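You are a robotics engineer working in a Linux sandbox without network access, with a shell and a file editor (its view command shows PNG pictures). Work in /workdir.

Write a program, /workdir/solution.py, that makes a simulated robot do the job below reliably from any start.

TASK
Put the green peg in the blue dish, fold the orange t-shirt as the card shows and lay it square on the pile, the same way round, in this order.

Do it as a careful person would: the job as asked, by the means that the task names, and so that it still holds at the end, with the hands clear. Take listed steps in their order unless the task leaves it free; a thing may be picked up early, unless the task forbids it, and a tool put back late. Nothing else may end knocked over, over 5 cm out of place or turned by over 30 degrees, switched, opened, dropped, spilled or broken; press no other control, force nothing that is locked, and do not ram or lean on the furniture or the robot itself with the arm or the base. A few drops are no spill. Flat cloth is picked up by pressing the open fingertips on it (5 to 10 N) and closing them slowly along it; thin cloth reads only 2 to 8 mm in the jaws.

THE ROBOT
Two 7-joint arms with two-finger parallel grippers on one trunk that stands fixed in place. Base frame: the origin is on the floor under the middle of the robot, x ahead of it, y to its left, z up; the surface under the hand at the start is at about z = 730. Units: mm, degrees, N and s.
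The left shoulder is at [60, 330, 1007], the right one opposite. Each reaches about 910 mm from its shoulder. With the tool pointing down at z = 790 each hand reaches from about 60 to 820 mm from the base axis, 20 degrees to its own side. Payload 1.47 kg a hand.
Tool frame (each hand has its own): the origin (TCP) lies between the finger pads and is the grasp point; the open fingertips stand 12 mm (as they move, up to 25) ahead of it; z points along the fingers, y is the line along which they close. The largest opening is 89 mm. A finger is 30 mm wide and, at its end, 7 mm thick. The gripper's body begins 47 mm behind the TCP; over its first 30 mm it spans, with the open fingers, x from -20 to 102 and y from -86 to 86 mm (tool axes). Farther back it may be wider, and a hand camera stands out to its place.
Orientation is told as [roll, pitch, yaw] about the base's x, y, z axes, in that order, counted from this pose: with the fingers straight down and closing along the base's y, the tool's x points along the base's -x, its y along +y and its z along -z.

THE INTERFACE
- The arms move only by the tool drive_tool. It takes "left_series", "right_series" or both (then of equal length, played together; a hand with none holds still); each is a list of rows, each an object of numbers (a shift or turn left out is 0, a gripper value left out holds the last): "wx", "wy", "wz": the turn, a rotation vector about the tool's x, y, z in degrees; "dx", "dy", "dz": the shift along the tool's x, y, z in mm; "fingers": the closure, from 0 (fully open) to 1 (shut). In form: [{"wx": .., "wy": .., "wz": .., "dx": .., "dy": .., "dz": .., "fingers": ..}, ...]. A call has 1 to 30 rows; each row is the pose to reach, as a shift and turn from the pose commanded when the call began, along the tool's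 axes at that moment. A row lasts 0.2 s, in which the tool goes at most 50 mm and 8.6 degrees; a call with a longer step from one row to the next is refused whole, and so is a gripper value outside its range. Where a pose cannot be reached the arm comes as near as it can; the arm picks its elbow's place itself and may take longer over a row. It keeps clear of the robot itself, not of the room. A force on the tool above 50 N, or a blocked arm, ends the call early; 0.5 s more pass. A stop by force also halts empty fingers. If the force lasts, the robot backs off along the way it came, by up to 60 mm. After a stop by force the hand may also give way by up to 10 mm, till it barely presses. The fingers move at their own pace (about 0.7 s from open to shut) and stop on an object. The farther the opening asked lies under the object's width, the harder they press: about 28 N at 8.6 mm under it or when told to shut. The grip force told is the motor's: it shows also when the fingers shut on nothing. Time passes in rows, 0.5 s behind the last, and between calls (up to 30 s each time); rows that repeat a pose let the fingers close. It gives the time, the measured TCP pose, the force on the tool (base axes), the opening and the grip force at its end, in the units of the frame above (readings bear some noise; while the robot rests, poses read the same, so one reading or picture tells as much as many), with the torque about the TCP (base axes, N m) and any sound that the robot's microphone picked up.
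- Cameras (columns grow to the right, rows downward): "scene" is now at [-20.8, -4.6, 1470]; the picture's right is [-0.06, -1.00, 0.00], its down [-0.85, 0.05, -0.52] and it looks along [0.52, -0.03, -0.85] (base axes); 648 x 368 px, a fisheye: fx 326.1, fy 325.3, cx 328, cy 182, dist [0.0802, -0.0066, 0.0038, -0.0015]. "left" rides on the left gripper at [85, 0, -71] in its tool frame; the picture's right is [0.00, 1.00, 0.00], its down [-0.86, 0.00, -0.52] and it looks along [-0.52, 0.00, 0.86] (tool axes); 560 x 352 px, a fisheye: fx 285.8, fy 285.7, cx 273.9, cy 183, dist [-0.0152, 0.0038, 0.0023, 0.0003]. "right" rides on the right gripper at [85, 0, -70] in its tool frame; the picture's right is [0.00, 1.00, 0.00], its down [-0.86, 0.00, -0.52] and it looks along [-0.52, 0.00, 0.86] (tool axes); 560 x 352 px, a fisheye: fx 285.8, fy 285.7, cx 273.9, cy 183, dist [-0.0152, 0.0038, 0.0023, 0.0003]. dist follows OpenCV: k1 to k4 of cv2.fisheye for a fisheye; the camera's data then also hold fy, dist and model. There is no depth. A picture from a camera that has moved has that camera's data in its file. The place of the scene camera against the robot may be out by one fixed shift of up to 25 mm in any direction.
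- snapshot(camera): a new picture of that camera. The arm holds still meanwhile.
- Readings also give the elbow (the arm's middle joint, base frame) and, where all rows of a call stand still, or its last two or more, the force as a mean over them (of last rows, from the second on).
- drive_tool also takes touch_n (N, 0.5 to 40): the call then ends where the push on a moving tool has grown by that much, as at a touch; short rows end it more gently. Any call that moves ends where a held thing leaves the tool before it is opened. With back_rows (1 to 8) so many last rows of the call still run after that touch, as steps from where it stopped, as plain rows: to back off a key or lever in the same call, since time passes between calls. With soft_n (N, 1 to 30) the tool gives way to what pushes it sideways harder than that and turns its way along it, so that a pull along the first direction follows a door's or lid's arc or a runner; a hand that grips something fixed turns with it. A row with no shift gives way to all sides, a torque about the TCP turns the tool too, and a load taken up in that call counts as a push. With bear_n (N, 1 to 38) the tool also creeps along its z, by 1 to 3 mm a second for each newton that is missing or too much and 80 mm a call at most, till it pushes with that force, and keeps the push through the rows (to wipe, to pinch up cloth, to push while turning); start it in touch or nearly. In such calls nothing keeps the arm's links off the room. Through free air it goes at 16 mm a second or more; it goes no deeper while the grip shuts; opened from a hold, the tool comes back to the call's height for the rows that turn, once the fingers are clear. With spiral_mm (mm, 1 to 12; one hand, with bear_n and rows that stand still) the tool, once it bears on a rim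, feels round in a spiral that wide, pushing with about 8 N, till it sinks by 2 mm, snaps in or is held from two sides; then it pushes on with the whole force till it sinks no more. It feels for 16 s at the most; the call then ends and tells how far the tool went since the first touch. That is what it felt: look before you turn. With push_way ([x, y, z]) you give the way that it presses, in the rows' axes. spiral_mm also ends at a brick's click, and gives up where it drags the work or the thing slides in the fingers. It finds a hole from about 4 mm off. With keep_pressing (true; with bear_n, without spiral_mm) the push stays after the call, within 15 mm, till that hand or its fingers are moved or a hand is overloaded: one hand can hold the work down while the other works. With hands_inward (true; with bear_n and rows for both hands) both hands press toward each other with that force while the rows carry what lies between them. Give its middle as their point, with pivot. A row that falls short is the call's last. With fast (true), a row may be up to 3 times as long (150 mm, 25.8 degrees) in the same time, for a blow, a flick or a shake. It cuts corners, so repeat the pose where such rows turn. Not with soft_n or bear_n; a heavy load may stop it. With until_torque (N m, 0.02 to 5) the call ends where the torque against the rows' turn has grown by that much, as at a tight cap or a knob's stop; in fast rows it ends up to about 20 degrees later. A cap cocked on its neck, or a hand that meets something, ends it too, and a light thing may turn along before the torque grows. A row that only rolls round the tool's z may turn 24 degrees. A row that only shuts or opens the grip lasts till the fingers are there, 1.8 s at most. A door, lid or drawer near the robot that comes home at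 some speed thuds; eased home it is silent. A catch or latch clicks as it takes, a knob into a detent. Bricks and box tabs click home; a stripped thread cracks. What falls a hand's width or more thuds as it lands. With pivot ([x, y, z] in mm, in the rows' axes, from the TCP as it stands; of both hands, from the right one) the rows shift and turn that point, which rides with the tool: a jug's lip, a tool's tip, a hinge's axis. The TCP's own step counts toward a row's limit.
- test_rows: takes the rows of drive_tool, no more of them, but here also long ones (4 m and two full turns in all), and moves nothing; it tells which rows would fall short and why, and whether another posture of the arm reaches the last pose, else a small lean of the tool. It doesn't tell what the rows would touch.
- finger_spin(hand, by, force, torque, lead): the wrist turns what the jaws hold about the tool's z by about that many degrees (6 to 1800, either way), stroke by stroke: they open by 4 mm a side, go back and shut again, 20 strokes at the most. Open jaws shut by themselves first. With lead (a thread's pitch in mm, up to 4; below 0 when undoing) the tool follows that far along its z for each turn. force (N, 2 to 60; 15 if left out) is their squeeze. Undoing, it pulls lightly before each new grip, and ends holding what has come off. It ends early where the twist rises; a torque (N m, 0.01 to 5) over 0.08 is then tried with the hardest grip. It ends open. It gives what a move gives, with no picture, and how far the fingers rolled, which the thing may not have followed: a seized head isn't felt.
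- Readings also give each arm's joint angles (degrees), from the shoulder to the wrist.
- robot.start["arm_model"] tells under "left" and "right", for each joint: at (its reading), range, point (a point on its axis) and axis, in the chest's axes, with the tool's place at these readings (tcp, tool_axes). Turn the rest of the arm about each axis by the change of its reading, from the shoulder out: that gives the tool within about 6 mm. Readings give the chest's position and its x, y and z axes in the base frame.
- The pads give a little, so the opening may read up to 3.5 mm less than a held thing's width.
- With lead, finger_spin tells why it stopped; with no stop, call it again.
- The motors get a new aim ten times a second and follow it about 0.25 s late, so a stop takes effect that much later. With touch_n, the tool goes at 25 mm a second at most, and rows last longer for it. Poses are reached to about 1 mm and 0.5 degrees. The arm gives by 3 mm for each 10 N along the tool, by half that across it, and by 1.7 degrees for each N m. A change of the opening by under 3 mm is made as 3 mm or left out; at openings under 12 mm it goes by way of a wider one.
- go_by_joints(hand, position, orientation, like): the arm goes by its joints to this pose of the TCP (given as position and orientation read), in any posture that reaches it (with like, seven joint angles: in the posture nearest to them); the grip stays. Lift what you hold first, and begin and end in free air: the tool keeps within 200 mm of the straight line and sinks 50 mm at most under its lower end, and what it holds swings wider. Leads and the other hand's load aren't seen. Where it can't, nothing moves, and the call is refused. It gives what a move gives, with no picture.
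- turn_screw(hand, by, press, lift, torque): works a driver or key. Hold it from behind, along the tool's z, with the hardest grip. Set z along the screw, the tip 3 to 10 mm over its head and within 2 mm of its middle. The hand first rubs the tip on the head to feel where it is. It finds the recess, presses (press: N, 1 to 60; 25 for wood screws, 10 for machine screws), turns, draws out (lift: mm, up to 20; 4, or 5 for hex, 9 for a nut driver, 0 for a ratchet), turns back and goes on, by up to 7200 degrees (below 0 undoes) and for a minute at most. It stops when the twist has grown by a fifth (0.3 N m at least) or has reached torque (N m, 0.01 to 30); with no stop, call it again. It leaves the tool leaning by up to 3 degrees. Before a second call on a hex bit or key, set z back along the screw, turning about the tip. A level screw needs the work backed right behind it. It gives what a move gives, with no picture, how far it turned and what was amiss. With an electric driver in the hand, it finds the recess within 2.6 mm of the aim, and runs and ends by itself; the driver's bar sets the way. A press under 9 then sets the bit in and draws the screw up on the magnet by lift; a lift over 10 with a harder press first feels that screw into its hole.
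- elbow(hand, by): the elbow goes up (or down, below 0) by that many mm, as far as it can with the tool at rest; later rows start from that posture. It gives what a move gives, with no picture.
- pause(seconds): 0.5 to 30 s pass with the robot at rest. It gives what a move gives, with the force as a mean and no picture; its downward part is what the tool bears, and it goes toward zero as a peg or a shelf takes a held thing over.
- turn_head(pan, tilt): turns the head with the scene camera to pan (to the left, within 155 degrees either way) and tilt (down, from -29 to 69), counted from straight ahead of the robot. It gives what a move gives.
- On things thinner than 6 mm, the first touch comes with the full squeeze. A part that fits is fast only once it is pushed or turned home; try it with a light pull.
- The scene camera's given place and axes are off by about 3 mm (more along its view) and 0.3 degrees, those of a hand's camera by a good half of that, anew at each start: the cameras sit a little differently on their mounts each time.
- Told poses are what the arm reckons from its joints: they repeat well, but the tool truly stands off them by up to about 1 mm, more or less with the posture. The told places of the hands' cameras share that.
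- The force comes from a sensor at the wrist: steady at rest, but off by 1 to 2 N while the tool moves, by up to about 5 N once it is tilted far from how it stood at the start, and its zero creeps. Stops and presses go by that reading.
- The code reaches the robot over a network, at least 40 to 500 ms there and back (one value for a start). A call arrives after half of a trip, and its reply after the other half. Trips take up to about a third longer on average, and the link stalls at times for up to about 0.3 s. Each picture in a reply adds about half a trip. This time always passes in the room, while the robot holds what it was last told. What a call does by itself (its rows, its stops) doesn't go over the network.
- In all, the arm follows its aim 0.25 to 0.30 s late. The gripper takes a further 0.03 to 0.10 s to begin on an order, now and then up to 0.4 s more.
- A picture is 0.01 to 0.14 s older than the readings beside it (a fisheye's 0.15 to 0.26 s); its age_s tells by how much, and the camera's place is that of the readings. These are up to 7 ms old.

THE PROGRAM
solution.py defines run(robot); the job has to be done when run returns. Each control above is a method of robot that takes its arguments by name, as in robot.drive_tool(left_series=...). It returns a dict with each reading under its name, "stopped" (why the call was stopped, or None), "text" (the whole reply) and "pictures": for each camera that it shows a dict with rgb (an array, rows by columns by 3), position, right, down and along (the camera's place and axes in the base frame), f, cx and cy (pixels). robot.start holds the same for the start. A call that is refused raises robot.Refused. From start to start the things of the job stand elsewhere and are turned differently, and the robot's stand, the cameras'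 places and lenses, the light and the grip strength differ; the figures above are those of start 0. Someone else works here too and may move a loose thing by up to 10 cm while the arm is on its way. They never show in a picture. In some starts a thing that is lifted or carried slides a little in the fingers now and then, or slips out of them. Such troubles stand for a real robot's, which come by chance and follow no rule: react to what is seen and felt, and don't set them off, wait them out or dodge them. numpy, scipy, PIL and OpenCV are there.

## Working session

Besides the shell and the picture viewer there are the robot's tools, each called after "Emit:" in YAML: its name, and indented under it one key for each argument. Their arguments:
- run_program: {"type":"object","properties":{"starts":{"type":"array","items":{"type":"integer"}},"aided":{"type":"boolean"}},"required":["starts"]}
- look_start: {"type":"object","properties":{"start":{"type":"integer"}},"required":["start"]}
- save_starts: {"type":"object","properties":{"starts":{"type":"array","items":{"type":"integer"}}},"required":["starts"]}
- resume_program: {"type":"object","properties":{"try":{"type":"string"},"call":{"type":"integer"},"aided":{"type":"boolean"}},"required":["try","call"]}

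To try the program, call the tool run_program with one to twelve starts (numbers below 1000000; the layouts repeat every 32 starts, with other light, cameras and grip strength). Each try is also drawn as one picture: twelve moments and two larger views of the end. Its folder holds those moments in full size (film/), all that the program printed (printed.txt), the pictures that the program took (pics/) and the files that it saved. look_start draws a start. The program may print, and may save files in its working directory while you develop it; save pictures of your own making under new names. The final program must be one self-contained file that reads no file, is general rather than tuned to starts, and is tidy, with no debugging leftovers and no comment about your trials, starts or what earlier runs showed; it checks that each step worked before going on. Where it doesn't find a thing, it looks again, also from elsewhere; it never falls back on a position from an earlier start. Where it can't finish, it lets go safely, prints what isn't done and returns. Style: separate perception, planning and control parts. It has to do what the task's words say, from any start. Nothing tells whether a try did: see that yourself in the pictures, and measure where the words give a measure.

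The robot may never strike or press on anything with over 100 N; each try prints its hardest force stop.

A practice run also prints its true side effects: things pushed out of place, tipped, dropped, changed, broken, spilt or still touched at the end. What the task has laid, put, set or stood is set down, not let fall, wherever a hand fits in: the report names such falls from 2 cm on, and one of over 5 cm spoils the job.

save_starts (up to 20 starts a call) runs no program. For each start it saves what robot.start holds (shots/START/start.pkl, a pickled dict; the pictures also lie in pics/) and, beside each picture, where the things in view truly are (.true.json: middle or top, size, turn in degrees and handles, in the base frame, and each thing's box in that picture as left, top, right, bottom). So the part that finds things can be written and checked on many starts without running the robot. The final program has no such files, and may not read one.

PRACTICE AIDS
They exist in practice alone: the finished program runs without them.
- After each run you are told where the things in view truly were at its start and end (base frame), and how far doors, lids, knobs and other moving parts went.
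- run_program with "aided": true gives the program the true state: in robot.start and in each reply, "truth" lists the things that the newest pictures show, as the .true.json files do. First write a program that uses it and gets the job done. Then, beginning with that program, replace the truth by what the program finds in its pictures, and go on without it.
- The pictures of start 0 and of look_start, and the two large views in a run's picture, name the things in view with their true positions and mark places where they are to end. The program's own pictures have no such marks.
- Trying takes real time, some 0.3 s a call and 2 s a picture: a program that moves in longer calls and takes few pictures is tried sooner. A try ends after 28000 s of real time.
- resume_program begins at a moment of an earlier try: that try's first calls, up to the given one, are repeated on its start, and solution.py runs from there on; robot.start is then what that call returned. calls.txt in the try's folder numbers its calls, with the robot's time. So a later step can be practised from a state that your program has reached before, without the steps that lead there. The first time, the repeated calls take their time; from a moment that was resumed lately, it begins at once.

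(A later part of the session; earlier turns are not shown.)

View /workdir/dev/m1.png

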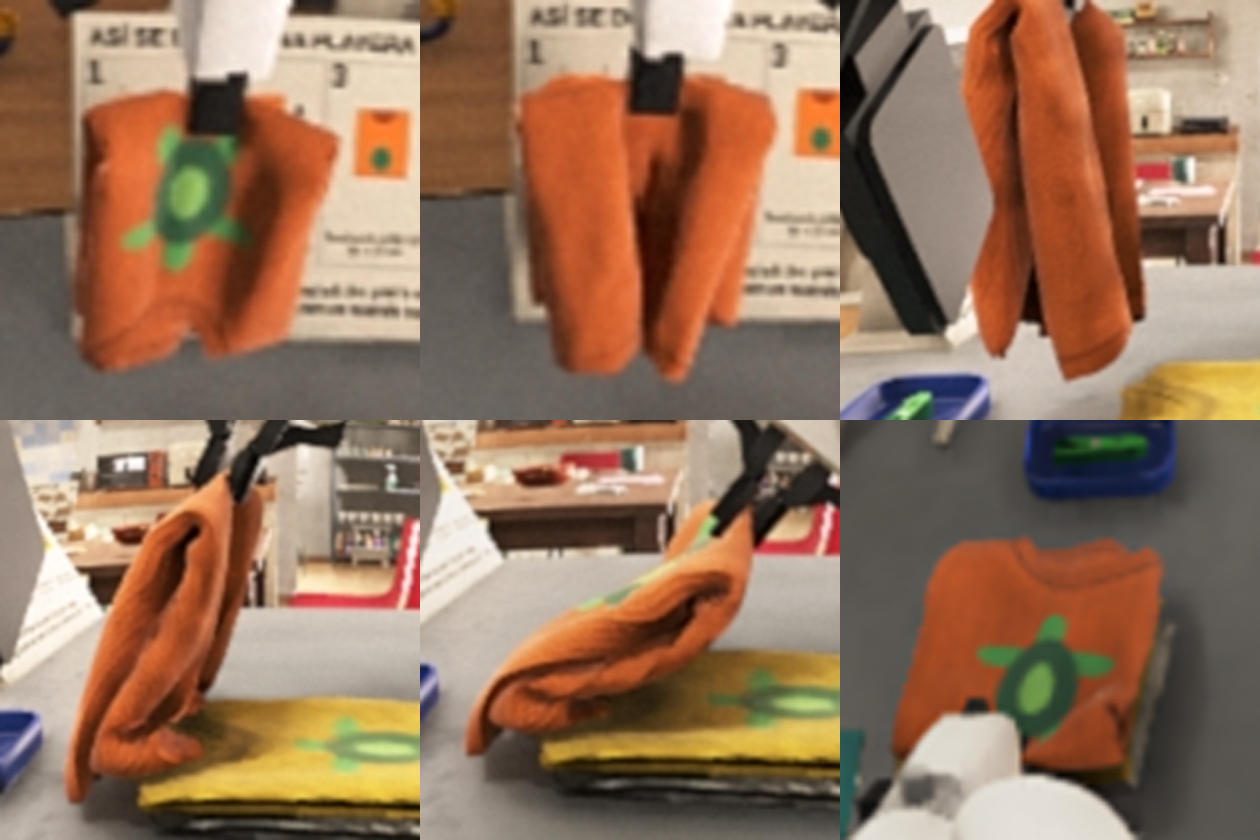

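```bash
cd /workdir && ls && ls dev src && wc -l src/* && cat src/a_head.py src/b_perception.py
```

```text
dev
pics
runs
shots
solution.py
src
start0
dev:
build.py
caps.py
devtools.py
ed.py
kin.py
l.sh
lib0.py
lib1.py
m1.png
m2.png
mont.py
off.py
t2.py
tm.py
tp.py
tv.py
v.py
x1.py
x2.py
x3.py

src:
a_head.py
b_perception.py
c_planning.py
d_control.py
e_job.py
   78 src/a_head.py
  250 src/b_perception.py
  150 src/c_planning.py
  103 src/d_control.py
  191 src/e_job.py
  772 total
"""Puts the green peg in the blue dish, folds the orange t-shirt and lays it on the pile.

The shirt lies on its front. As the card shows, its sides and sleeves are folded in
and it is folded in half; it is then lifted by that fold, turned round and laid on
the pile with its front and collar up. Units: mm, degrees, N; base frame.
"""
from dataclasses import dataclass, replace
from itertools import permutations

import cv2
import numpy as np
from scipy import ndimage
from scipy.spatial.transform import Rotation

TABLE = 730.0
FOLDED_WIDTH, FOLDED_LENGTH = 180.0, 220.0
EDGE_TOLERANCE = 17.0

HANDS = ("left", "right")
SIDE = {"left": 1.0, "right": -1.0}
FULL_OPENING = 89.0
TIP_AHEAD = 25.0
TOOL_DOWN = np.diag([-1.0, 1.0, -1.0])
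CAMERA_FROM_TIP = np.array([85.0, 0.0, -96.0])
SAFE_HEIGHT = TABLE + 200
PINCH_MARGIN = 5.0


class Trouble(Exception):
    """A step that did not work."""


def unit(angle):
    return np.array([np.cos(np.radians(angle)), np.sin(np.radians(angle))])


def heading(vector):
    return float(np.degrees(np.arctan2(vector[1], vector[0])))


def wrap(angle, near=0.0, period=360.0):
    return near + (angle - near + period / 2) % period - period / 2


@dataclass(frozen=True)
class Frame:
    """Axes on the table: u runs along the angle, v to the left of it."""
    origin: np.ndarray
    angle: float

    @property
    def u(self):
        return unit(self.angle)

    @property
    def v(self):
        return unit(self.angle + 90)

    def point(self, u, v):
        return self.origin + u * self.u + v * self.v

    def local(self, points):
        return (np.asarray(points) - self.origin) @ np.array([self.u, self.v]).T


@dataclass(frozen=True)
class Box(Frame):
    """A rectangle about the origin, with its length along u."""
    length: float
    width: float

    def inset(self, points):
        """How far the points lie inside the nearest edge."""
        return np.min([self.length / 2, self.width / 2] - np.abs(self.local(points)), axis=-1)

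    def corners(self):
        return np.array([self.point(a * self.length / 2, b * self.width / 2)
                         for a in (-1, 1) for b in (-1, 1)])


# ---------------------------------------------------------------- perception

def project(picture, points):
    """Pixels of base-frame points in a fisheye picture."""
    rays = np.asarray(points, float) - picture["position"]
    x, y, z = (rays @ np.asarray(picture[axis]) for axis in ("right", "down", "along"))
    radius = np.hypot(x, y)
    angle = np.arctan2(radius, z)
    bent = angle * np.polyval([*picture["dist"][::-1], 1.0], angle ** 2)
    scale = np.where(angle < 1.3, bent, 10.0) / np.maximum(radius, 1e-9)
    return np.stack([picture["cx"] + picture["f"] * x * scale,
                     picture["cy"] + picture["fy"] * y * scale], axis=-1)


def clear_pixels(picture):
    """The pixels that show the room and not the camera's own fingers."""
    clear = np.ones(picture["rgb"].shape[:2], np.uint8)
    clear[picture["rgb"].max(axis=2) < 6] = 0
    if "tool" in picture:
        position, axes, opening = picture["tool"]
        gap, tip = opening / 2, TIP_AHEAD + 1 - 12 * (opening / FULL_OPENING) ** 3
        pad = [(gap - 2, tip), (gap + 10, tip), (gap - 2, tip - 50), (gap + 18, tip - 50)]
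        link = [(gap - 2, tip - 38), (gap + 24, tip - 38), (gap - 8, -50), (gap + 48, -50)]
        for side in (-1, 1):
            for part in (pad, link):
                solid = np.array([(x, side * y, z) for x in (-18, 18) for y, z in part])
                pixels = project(picture, position + solid @ axes.T)
                cv2.fillConvexPoly(clear, cv2.convexHull(np.int32(pixels)), 0)
    return clear


class TopView:
    """A picture laid flat on the level plane at height z, round a centre."""

    def __init__(self, picture, centre, reach, z, cell=1.0):
        steps = np.arange(-reach, reach + cell, cell)
        self.cell = cell
        self.xy = np.stack(np.meshgrid(centre[0] + steps, centre[1] + steps, indexing="ij"), axis=-1)
        pixels = np.float32(project(picture, np.dstack([self.xy, np.full(self.xy.shape[:2], z)])))
        smooth = cv2.GaussianBlur(np.float32(picture["rgb"]), (0, 0), 0.6)
        self.rgb = cv2.remap(smooth, pixels, None, cv2.INTER_LINEAR)
        self.seen = cv2.remap(clear_pixels(picture), pixels, None, cv2.INTER_NEAREST) > 0
        self.hue, self.saturation, self.value = cv2.split(cv2.cvtColor(self.rgb / 255, cv2.COLOR_RGB2HSV))

    def coloured(self, low, high, saturation):
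        return (self.seen & ((self.hue - low) % 360 <= (high - low) % 360)
                & (self.saturation > saturation) & (self.value > 0.08))

    def warm(self):
        """Orange or yellow; glare makes the one look like the other."""
        return self.coloured(5, 68, 0.36)

    def green(self):
        return self.coloured(85, 150, 0.36)

    def blue(self):
        return self.coloured(205, 255, 0.42)

    def blobs(self, mask, smallest, largest, close=3.0):
        """The mask's pieces with holes filled, largest first, within these areas (mm2)."""
        size = 2 * max(1, round(close / self.cell)) + 1
        mask = cv2.morphologyEx(np.uint8(mask), cv2.MORPH_CLOSE, np.ones((size, size), np.uint8))
        mask = cv2.morphologyEx(mask, cv2.MORPH_OPEN, np.ones((3, 3), np.uint8))
        labels, _ = ndimage.label(ndimage.binary_fill_holes(mask))
        areas = np.bincount(labels.ravel())[1:] * self.cell ** 2
        return [labels == k + 1 for k in np.argsort(-areas) if smallest <= areas[k] <= largest]

    def outline(self, blob):
        return self.xy[blob & ~ndimage.binary_erosion(blob)]

    def hidden_share(self, blob):
        """The share of a blob's rim that borders on what the picture doesn't show."""
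        rim = ndimage.binary_dilation(blob, iterations=3) & ~blob
        return 1 - self.seen[rim].mean()


def enclosing_box(points):
    """The smallest rectangle round the points, its length being the longer side."""
    centre, (a, b), angle = cv2.minAreaRect(np.float32(points))
    return Box(np.array(centre), wrap(angle if a >= b else angle + 90, period=180), max(a, b), min(a, b))


def edge_line(points, low, high, side):
    """Slope and offset of the second coordinate's outer limit, between low and high of the first."""
    points = points[(points[:, 0] >= low) & (points[:, 0] <= high)]
    bins = np.int32((points[:, 0] - low) / 4)
    limit = np.array([points[bins == k][np.argmax(side * points[bins == k, 1])] for k in np.unique(bins)])
    if len(limit) < 5:
        raise Trouble("an edge of the cloth is not in view")
    weights = np.ones(len(limit))
    for _ in range(6):
        line = np.polyfit(limit[:, 0], limit[:, 1], 1, w=weights)
        weights = 1 / np.hypot(1.5, limit[:, 1] - np.polyval(line, limit[:, 0]))
    return line


def squared_box(outline, angle):
    """The rectangle of a folded garment, set by its two long sides, near the given angle."""
    frame = Frame(outline.mean(axis=0), angle)
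    for _ in range(3):
        local = frame.local(outline)
        start, end = local[:, 0].min(), local[:, 0].max()
        trim = 0.14 * (end - start)
        left, right = (edge_line(local, start + trim, end - trim, side) for side in (1, -1))
        middle, axis = (start + end) / 2, (left + right) / 2
        frame = Frame(frame.point(middle, np.polyval(axis, middle)), frame.angle + np.degrees(np.arctan(axis[0])))
    return Box(frame.origin, frame.angle, end - start, np.polyval(left - right, middle))


def search_view(picture, z):
    return TopView(picture, (500.0, 0.0), 620, z, cell=2.0)


def find_peg(view, pile=None):
    """The peg's box; the green print on the pile is told from it by its shape and depth of colour."""
    found = []
    for blob in view.blobs(view.green(), 450, 3200):
        points = view.xy[blob]
        box = enclosing_box(points)
        on_pile = pile is not None and pile.inset(box.origin) > 0
        if 62 < box.length < 115 and box.width < 44 and view.hidden_share(blob) < 0.15:
            axis = np.linalg.eigh(np.cov(points.T))[1][:, 1]
            frame = Frame(points.mean(axis=0), wrap(heading(axis), period=180))
            along = frame.local(points)[:, 0]
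            centre = frame.point((along.min() + along.max()) / 2, 0)
            found.append((on_pile, abs(box.length - 84), Box(centre, frame.angle, box.length, box.width)))
    return min(found, key=lambda entry: entry[:2])[2] if found else None


def find_dish(view):
    for blob in view.blobs(view.blue(), 6000, 24000, close=6):
        box = enclosing_box(view.xy[blob])
        if box.length < 190 and box.width > 70 and view.hidden_share(blob) < 0.1:
            return box
    return None


def dish_is_at(view, dish):
    """Whether the part of the dish that is in view lies where the box says."""
    open_view = view.seen & ~ndimage.binary_dilation(view.green(), iterations=4)
    inset, blue = dish.inset(view.xy), view.blue()
    inner, ring = open_view & (inset > 6) & (inset < 20), open_view & (inset < -14) & (inset > -28)
    return inner.sum() > 500 and blue[inner].mean() > 0.7 and blue[ring].mean() < 0.06


def find_pile(view):
    """The box of the pile's top shirt, with u towards its collar."""
    area = FOLDED_WIDTH * FOLDED_LENGTH
    yellow = view.warm() & (view.hue > 35)
    for blob in view.blobs(yellow, 0.6 * area, 1.6 * area):
        outline = view.outline(blob)
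        rough = enclosing_box(outline)
        if rough.length < 1.3 * FOLDED_LENGTH and view.hidden_share(blob) < 0.1:
            return collar_ahead(squared_box(outline, rough.angle), outline)
    return None


def collar_ahead(box, outline):
    """Turns a folded shirt's box so that u points to the end with the neck's hollow."""
    local = box.local(outline)
    middle = local[np.abs(local[:, 1]) < 0.08 * box.width, 0]
    return box if middle.max() < -middle.min() else replace(box, angle=wrap(box.angle + 180))


def top_height(first, second, box):
    """The height at which two pictures from different places agree on the top of the box."""
    heights = np.arange(TABLE + 10, TABLE + 130, 2.0)
    scores = []
    for z in heights:
        views = [TopView(picture, box.origin, 130, z, cell=2.0) for picture in (first, second)]
        shared = views[0].seen & views[1].seen & (box.inset(views[0].xy) > 22)
        tints = [(view.rgb[..., 0] / (view.rgb.sum(axis=2) + 1))[shared] for view in views]
        scores.append(np.corrcoef(*tints)[0, 1] if shared.sum() > 500 else -1.0)
    if max(scores) < 0.6:
        raise Trouble("the height of the pile can't be made out")
    return float(heights[int(np.argmax(scores))])


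def cloth_blobs(view, pile, smallest):
    blobs = view.blobs(view.warm() & (pile.inset(view.xy) < -12), smallest, 260000)
    return [blob for blob in blobs if np.median(view.saturation[blob]) > 0.5]


def find_cloth(view, pile):
    """What the picture shows of the outline of the shirt on the table, if that is most of it."""
    for blob in cloth_blobs(view, pile, 0.5 * FOLDED_WIDTH * FOLDED_LENGTH):
        if view.hidden_share(blob) < 0.35:
            return view.xy[blob & ~ndimage.binary_erosion(blob) & ndimage.binary_erosion(view.seen, iterations=3)]
    return None


def find_shirt(view, pile, angle):
    """The shirt, open or with its sides folded in, if its hem and both its sides are in view."""
    outline = find_cloth(view, pile)
    try:
        shirt = None if outline is None else measure_shirt(outline, angle)
    except Trouble:
        return None
    return shirt if shirt is not None and shirt.length > 1.5 * FOLDED_LENGTH else None


def find_edge(picture, pile, place, inward):
    """The point of the cloth's edge that a finger coming inward at this place meets first."""
    view, frame = TopView(picture, place, 60, TABLE + 3), Frame(place, inward)
    for blob in cloth_blobs(view, pile, 500):
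        local = frame.local(view.xy[blob])
        local = local[np.abs(local[:, 1]) < 10]
        if len(local) > 100:
            return frame.point(np.percentile(local[:, 0], 0.5), 0)
    return None


@dataclass(frozen=True)
class Shirt(Frame):
    """The shirt on the table: origin in the middle of the hem, u towards the collar."""
    length: float
    outline: np.ndarray

    def side_line(self, side, low=0.04, high=0.48):
        return edge_line(self.outline, low * self.length, high * self.length, side)

    def side_at(self, side, u):
        return float(np.polyval(self.side_line(side), u))

    def sleeve_tip(self, side):
        reach = side * self.outline[:, 1]
        return np.array([self.outline[reach > reach.max() - 3, 0].mean(), side * reach.max()])

    def shoulder(self):
        """How far the shoulders reach along u, beside the collar."""
        out = np.abs(self.outline[:, 1])
        ends = [self.outline[(out > 72) & (out < 84) & (side * self.outline[:, 1] > 0), 0] for side in (1, -1)]
        return float(np.mean([end.max() for end in ends if len(end)]))


def measure_shirt(outline, angle):
    """Sets the shirt's frame by the lower part of its two sides and by its hem."""
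    frame = Frame(outline.mean(axis=0), angle)
    for _ in range(3):
        local = frame.local(outline)
        start, end = local[:, 0].min(), local[:, 0].max()
        left, right = (edge_line(local, start + 25, (start + end) / 2 - 10, side) for side in (1, -1))
        axis = (left + right) / 2
        hem = edge_line(local[:, ::-1], np.polyval(right, start) + 15, np.polyval(left, start) - 15, -1)
        v = np.polyval(axis, start)
        frame = Frame(frame.point(np.polyval(hem, v), v), frame.angle + np.degrees(np.arctan(axis[0])))
    local = frame.local(outline)
    return Shirt(frame.origin, frame.angle, float(local[:, 0].max()), local)
```

```bash
cd /workdir && cat src/c_planning.py src/d_control.py
```

```text
# ------------------------------------------------------------------ planning

@dataclass(frozen=True)
class Pose:
    """A hand: where its fingertips are, its yaw, its opening, and how its fingers lean in x and y."""
    tip: np.ndarray
    yaw: float
    opening: float = FULL_OPENING
    lean: tuple = (0.0, 0.0)

    @property
    def axes(self):
        lean = Rotation.from_rotvec([self.lean[1], -self.lean[0], 0], degrees=True)
        return (lean * Rotation.from_euler("z", self.yaw, degrees=True)).as_matrix() @ TOOL_DOWN

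    @property
    def tcp(self):
        return self.tip - TIP_AHEAD * self.axes[:, 2]

    def moved(self, level=(0.0, 0.0), up=0.0, **changes):
        return replace(self, tip=self.tip + [*level, up], **changes)

    def at_height(self, z):
        return self.moved(up=z - self.tip[2])

    def towards(self, goal, share):
        return Pose(self.tip + share * (goal.tip - self.tip), self.yaw + share * (goal.yaw - self.yaw),
                    goal.opening, self.lean + share * np.subtract(goal.lean, self.lean))

    def rows_to(self, goal, stride):
        """How many rows the way to the goal takes."""
        tilt = np.linalg.norm(np.subtract(goal.lean, self.lean))
        shift = np.linalg.norm(goal.tip - self.tip) + TIP_AHEAD * np.radians(tilt)
        return max(1, int(np.ceil(max(shift / stride, np.hypot(goal.yaw - self.yaw, tilt) / 7.8))))


def pose_at(point, z, yaw, opening=FULL_OPENING, lean=(0.0, 0.0)):
    return Pose(np.array([*point, z]), yaw, opening, lean)


class Reach:
    """What an arm can reach with its elbow up."""

    def __init__(self, start, hand):
        model = start["arm_model"][hand]
        points = np.array(model["point"])
        self.side = SIDE[hand]
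        self.shoulder = start["chest position"] + points[0] @ np.array(start["chest axes"])
        self.span = np.linalg.norm(points[3] - points[0]) + np.linalg.norm(points[5] - points[3])
        wrist = np.array(model["tool_axes"]) @ (points[5] - model["tcp"])
        self.wrist_back, self.wrist_aside = -wrist[2], np.hypot(wrist[0], wrist[1])

    def wrist_distance(self, pose):
        along = pose.axes[:, 2]
        way = pose.tcp - self.wrist_back * along - self.shoulder
        return np.hypot(way @ along, np.linalg.norm(np.cross(way, along)) - self.wrist_aside)

    def reaches(self, pose):
        return self.span / 3 <= self.wrist_distance(pose) <= self.span - 12

    def leaned(self, pose):
        """The pose, with the fingers leaning from or to the shoulder as far as reaching it takes."""
        way = unit(heading(pose.tip - self.shoulder)) * np.sign(self.wrist_distance(pose) - self.span / 2)
        for lean in range(50):
            candidate = replace(pose, lean=pose.lean + lean * way)
            if self.reaches(candidate):
                return candidate
        raise Trouble(f"the place {pose.tip.round()} is out of reach")

    def posture(self, pose):
        bearing = heading(pose.tip - self.shoulder)
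        return [-self.side * bearing, 20.0, 0.0, 100.0, 0.0, 60.0, wrap(self.side * (pose.yaw - bearing) - 180)]


def viewing_pose(spot, height, yaw):
    """Puts the hand's camera over a spot, which then lies amid the part of the picture free of fingers."""
    pose = pose_at(spot, TABLE + height, yaw, lean=-19 * unit(yaw))
    return replace(pose, tip=pose.tip - pose.axes @ CAMERA_FROM_TIP)


@dataclass(frozen=True)
class Grip:
    """A pinch on an edge of the cloth. One finger stays on the cloth and the other scoops the edge up."""
    edge: np.ndarray
    inward: float
    yaw: float
    opening: float = 32.0
    scoop: float = 1.5

    @property
    def held(self):
        """The place where the cloth will leave the fingertips."""
        return self.edge + (self.opening - PINCH_MARGIN) * unit(self.inward)

    def landing(self):
        lean = np.degrees(self.scoop / (self.opening + 7)) * unit(self.inward)
        middle = self.held - self.opening / 2 * unit(self.inward)
        return pose_at(middle, TABLE + 2 + self.scoop, self.yaw, self.opening, lean)

    def closing(self):
        """The hand shifts a row ahead of the fingers, which start late."""
        openings = [self.opening] * 2 + list(np.arange(self.opening, 11.9, -5)) + [0.0, 0.0]
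        return [self.landing().moved((self.opening - max(ahead, 3)) / 2 * unit(self.inward), opening=opening)
                for opening, ahead in zip(openings, openings[1:] + [0.0])]


def fold_path(start, crease, end_height, end_lean):
    """The arc that turns the held cloth over a crease; the crease's v points to the side that is held."""
    along, radius = crease.local(start.tip[:2])
    path = []
    for share in np.arange(2, 15) / 14:
        angle = np.pi * share
        z = TABLE + 3 + 0.85 * radius * np.sin(angle) + (end_height - 3) * min(1.0, 3 * share)
        lean = end_lean * np.clip((share - 0.3) / 0.6, 0, 1) * crease.v
        path.append(pose_at(crease.point(along, radius * np.cos(angle)), z, start.yaw, 0.0, lean))
    return path


def release_path(start, away):
    """Opens the fingers a little and wipes the edge flat while leaving it."""
    return [start.moved(out * away, up, opening=18.0)
            for out, up in ((0, 0), (0, 0), (12, 0), (26, 2), (36, 14), (36, 50))]


def side_grips(shirt, side):
    """The hand on that side takes the sleeve's tip and the other one the corner of the hem."""
    near, far = HANDS[::int(side)]
    inward = shirt.angle - 90 * side
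    return {near: Grip(shirt.point(*shirt.sleeve_tip(side)), inward, shirt.angle + 180 * side),
            far: Grip(shirt.point(22, shirt.side_at(side, 22)), inward, shirt.angle)}


def hem_grips(strip):
    return {hand: Grip(strip.point(0, side * (strip.side_at(1, 20) - 24)), strip.angle,
                       strip.angle + 270 * side, opening=37.0, scoop=3.0) for hand, side in SIDE.items()}


def peg_route(start, dish, pile):
    """Places by which the peg gets to the dish without passing over the pile."""
    def clear(route):
        return all(pile.inset(np.linspace(a, b, 30)[4:-4]).max() < -35 for a, b in zip(route, route[1:]))

    def length(route):
        return np.linalg.norm(np.diff(route, axis=0), axis=1).sum()

    corners = list(replace(pile, length=pile.length + 100, width=pile.width + 100).corners())
    routes = [[start, *via, dish.origin] for count in range(3) for via in permutations(corners, count)]
    return min(routes, key=lambda route: (not clear(route), length(route)))[1:]


# ------------------------------------------------------------------- control

class Arms:
    """Moves the hands along lists of poses and keeps track of where they are."""

    def __init__(self, robot):
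        self.robot, self.reading = robot, robot.start
        self.reach = {hand: Reach(robot.start, hand) for hand in HANDS}
        self.pose = {hand: self.measured(hand, 140 * SIDE[hand]) for hand in HANDS}

    def opening(self, hand):
        return self.reading[f"{hand}_opening"]

    def measured(self, hand, near_yaw):
        axes = Rotation.from_euler("xyz", self.reading[f"{hand}_orientation"], degrees=True).as_matrix() @ TOOL_DOWN
        along = axes[:, 2]
        lean = np.degrees(np.arctan2(np.hypot(*along[:2]), -along[2])) * unit(heading(along))
        upright = Rotation.from_rotvec([-lean[1], lean[0], 0], degrees=True).apply(-axes[:, 0])
        return Pose(self.reading[f"{hand}_position"] + TIP_AHEAD * along, wrap(heading(upright), near_yaw),
                    self.opening(hand), lean)

    def rows(self, hand, path):
        origin, axes = self.pose[hand].tcp, self.pose[hand].axes
        return [dict(zip(("dx", "dy", "dz", "wx", "wy", "wz", "fingers"), map(float, (
            *(axes.T @ (pose.tcp - origin)), *Rotation.from_matrix(axes.T @ pose.axes).as_rotvec(degrees=True),
            np.clip(1 - pose.opening / FULL_OPENING, 0, 1))))) for pose in path]

    def note_arrival(self, hand, goal):
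        """Keeps the goal as the hand's pose if it is there, else what is measured."""
        actual = self.measured(hand, (goal.yaw + self.pose[hand].yaw) / 2)
        there = np.linalg.norm(actual.tip - goal.tip) < 1.5 and np.abs(actual.axes - goal.axes).max() < 0.02
        self.pose[hand] = goal if there else replace(actual, opening=goal.opening)

    def follow(self, paths, stride=45.0, **options):
        """Takes the hands through their poses in step. Tells whether a touch ended the move."""
        last, steps = dict(self.pose), {hand: [] for hand in paths}
        for goals in zip(*paths.values()):
            goals = {hand: self.reach[hand].leaned(goal) for hand, goal in zip(paths, goals)}
            count = max(last[hand].rows_to(goal, stride) for hand, goal in goals.items())
            for hand, goal in goals.items():
                steps[hand] += [last[hand].towards(goal, k / count) for k in range(1, count + 1)]
            last.update(goals)
        for first in range(0, len(steps[hand]), 30):
            part = {hand: path[first:first + 30] for hand, path in steps.items()}
            series = {f"{hand}_series": self.rows(hand, path) for hand, path in part.items()}
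            self.reading = self.robot.drive_tool(**series, **options)
            for hand, path in part.items():
                self.note_arrival(hand, path[-1])
            if self.reading["stopped"] and "touch_n" in options:
                return True
            if self.reading["stopped"] or "out of reach" in self.reading["text"]:
                raise Trouble(f"a move was cut short: {self.reading['stopped'] or 'out of reach'}")
        return False

    def move(self, hand, *path, **options):
        return self.follow({hand: path}, **options)

    def travel(self, hand, goal):
        """Goes to a pose by way of a safe height, with the elbow up. It crosses under the other arm low."""
        if self.pose[hand].tip[2] < SAFE_HEIGHT - 10:
            self.move(hand, replace(self.pose[hand].at_height(SAFE_HEIGHT), lean=(0.0, 0.0)))
        reach, side = self.reach[hand], SIDE[hand]
        entry = goal.moved((0.0, side * max(0.0, -100 - side * goal.tip[1])))
        above = reach.leaned(entry.at_height(max(goal.tip[2], SAFE_HEIGHT)))
        orientation = Rotation.from_matrix(above.axes @ TOOL_DOWN).as_euler("xyz", degrees=True)
        self.reading = self.robot.go_by_joints(hand=hand, position=above.tcp.tolist(),
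                                               orientation=orientation.tolist(), like=reach.posture(above))
        self.pose[hand] = replace(above, opening=self.pose[hand].opening)
        self.note_arrival(hand, self.pose[hand])
        if self.reading["stopped"]:
            raise Trouble(f"a move was cut short: {self.reading['stopped']}")
        self.move(hand, entry, goal)

    def withdraw(self, hands=HANDS):
        """Takes the hands up and out to their own sides."""
        paths = {}
        for hand in hands:
            pose, side = self.pose[hand], SIDE[hand]
            rest = pose_at((430.0, 380.0 * side), SAFE_HEIGHT + 70, side * np.clip(side * pose.yaw, 45, 300))
            paths[hand] = [pose.at_height(max(pose.tip[2], TABLE + 80)), rest]
        self.follow(paths)

    def picture(self, hand):
        self.reading = self.robot.pause(seconds=0.6)
        pose = self.measured(hand, 0.0)
        return {**self.robot.snapshot(camera=hand)["pictures"][hand], "tool": (pose.tcp, pose.axes, pose.opening)}

    def pinch(self, grips):
        """Pinches the cloth and lifts it a little. Tells whether every hand has it."""
        self.follow({hand: [grip.landing().moved(up=30), grip.landing()] for hand, grip in grips.items()})
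        self.follow({hand: grip.closing() for hand, grip in grips.items()}, bear_n=6)
        self.follow({hand: [self.pose[hand].moved(up=16)] for hand in grips})
        return self.hold_cloth(grips)

    def hold_cloth(self, hands):
        return all(self.opening(hand) > 1.0 for hand in hands)

    def let_go(self, hands):
        """Opens the fingers where they are and lifts them clear."""
        opened = {hand: self.pose[hand].moved(opening=max(self.opening(hand) + 15, 30.0)) for hand in hands}
        self.follow({hand: [pose, pose, pose, pose.moved(up=60)] for hand, pose in opened.items()})
```

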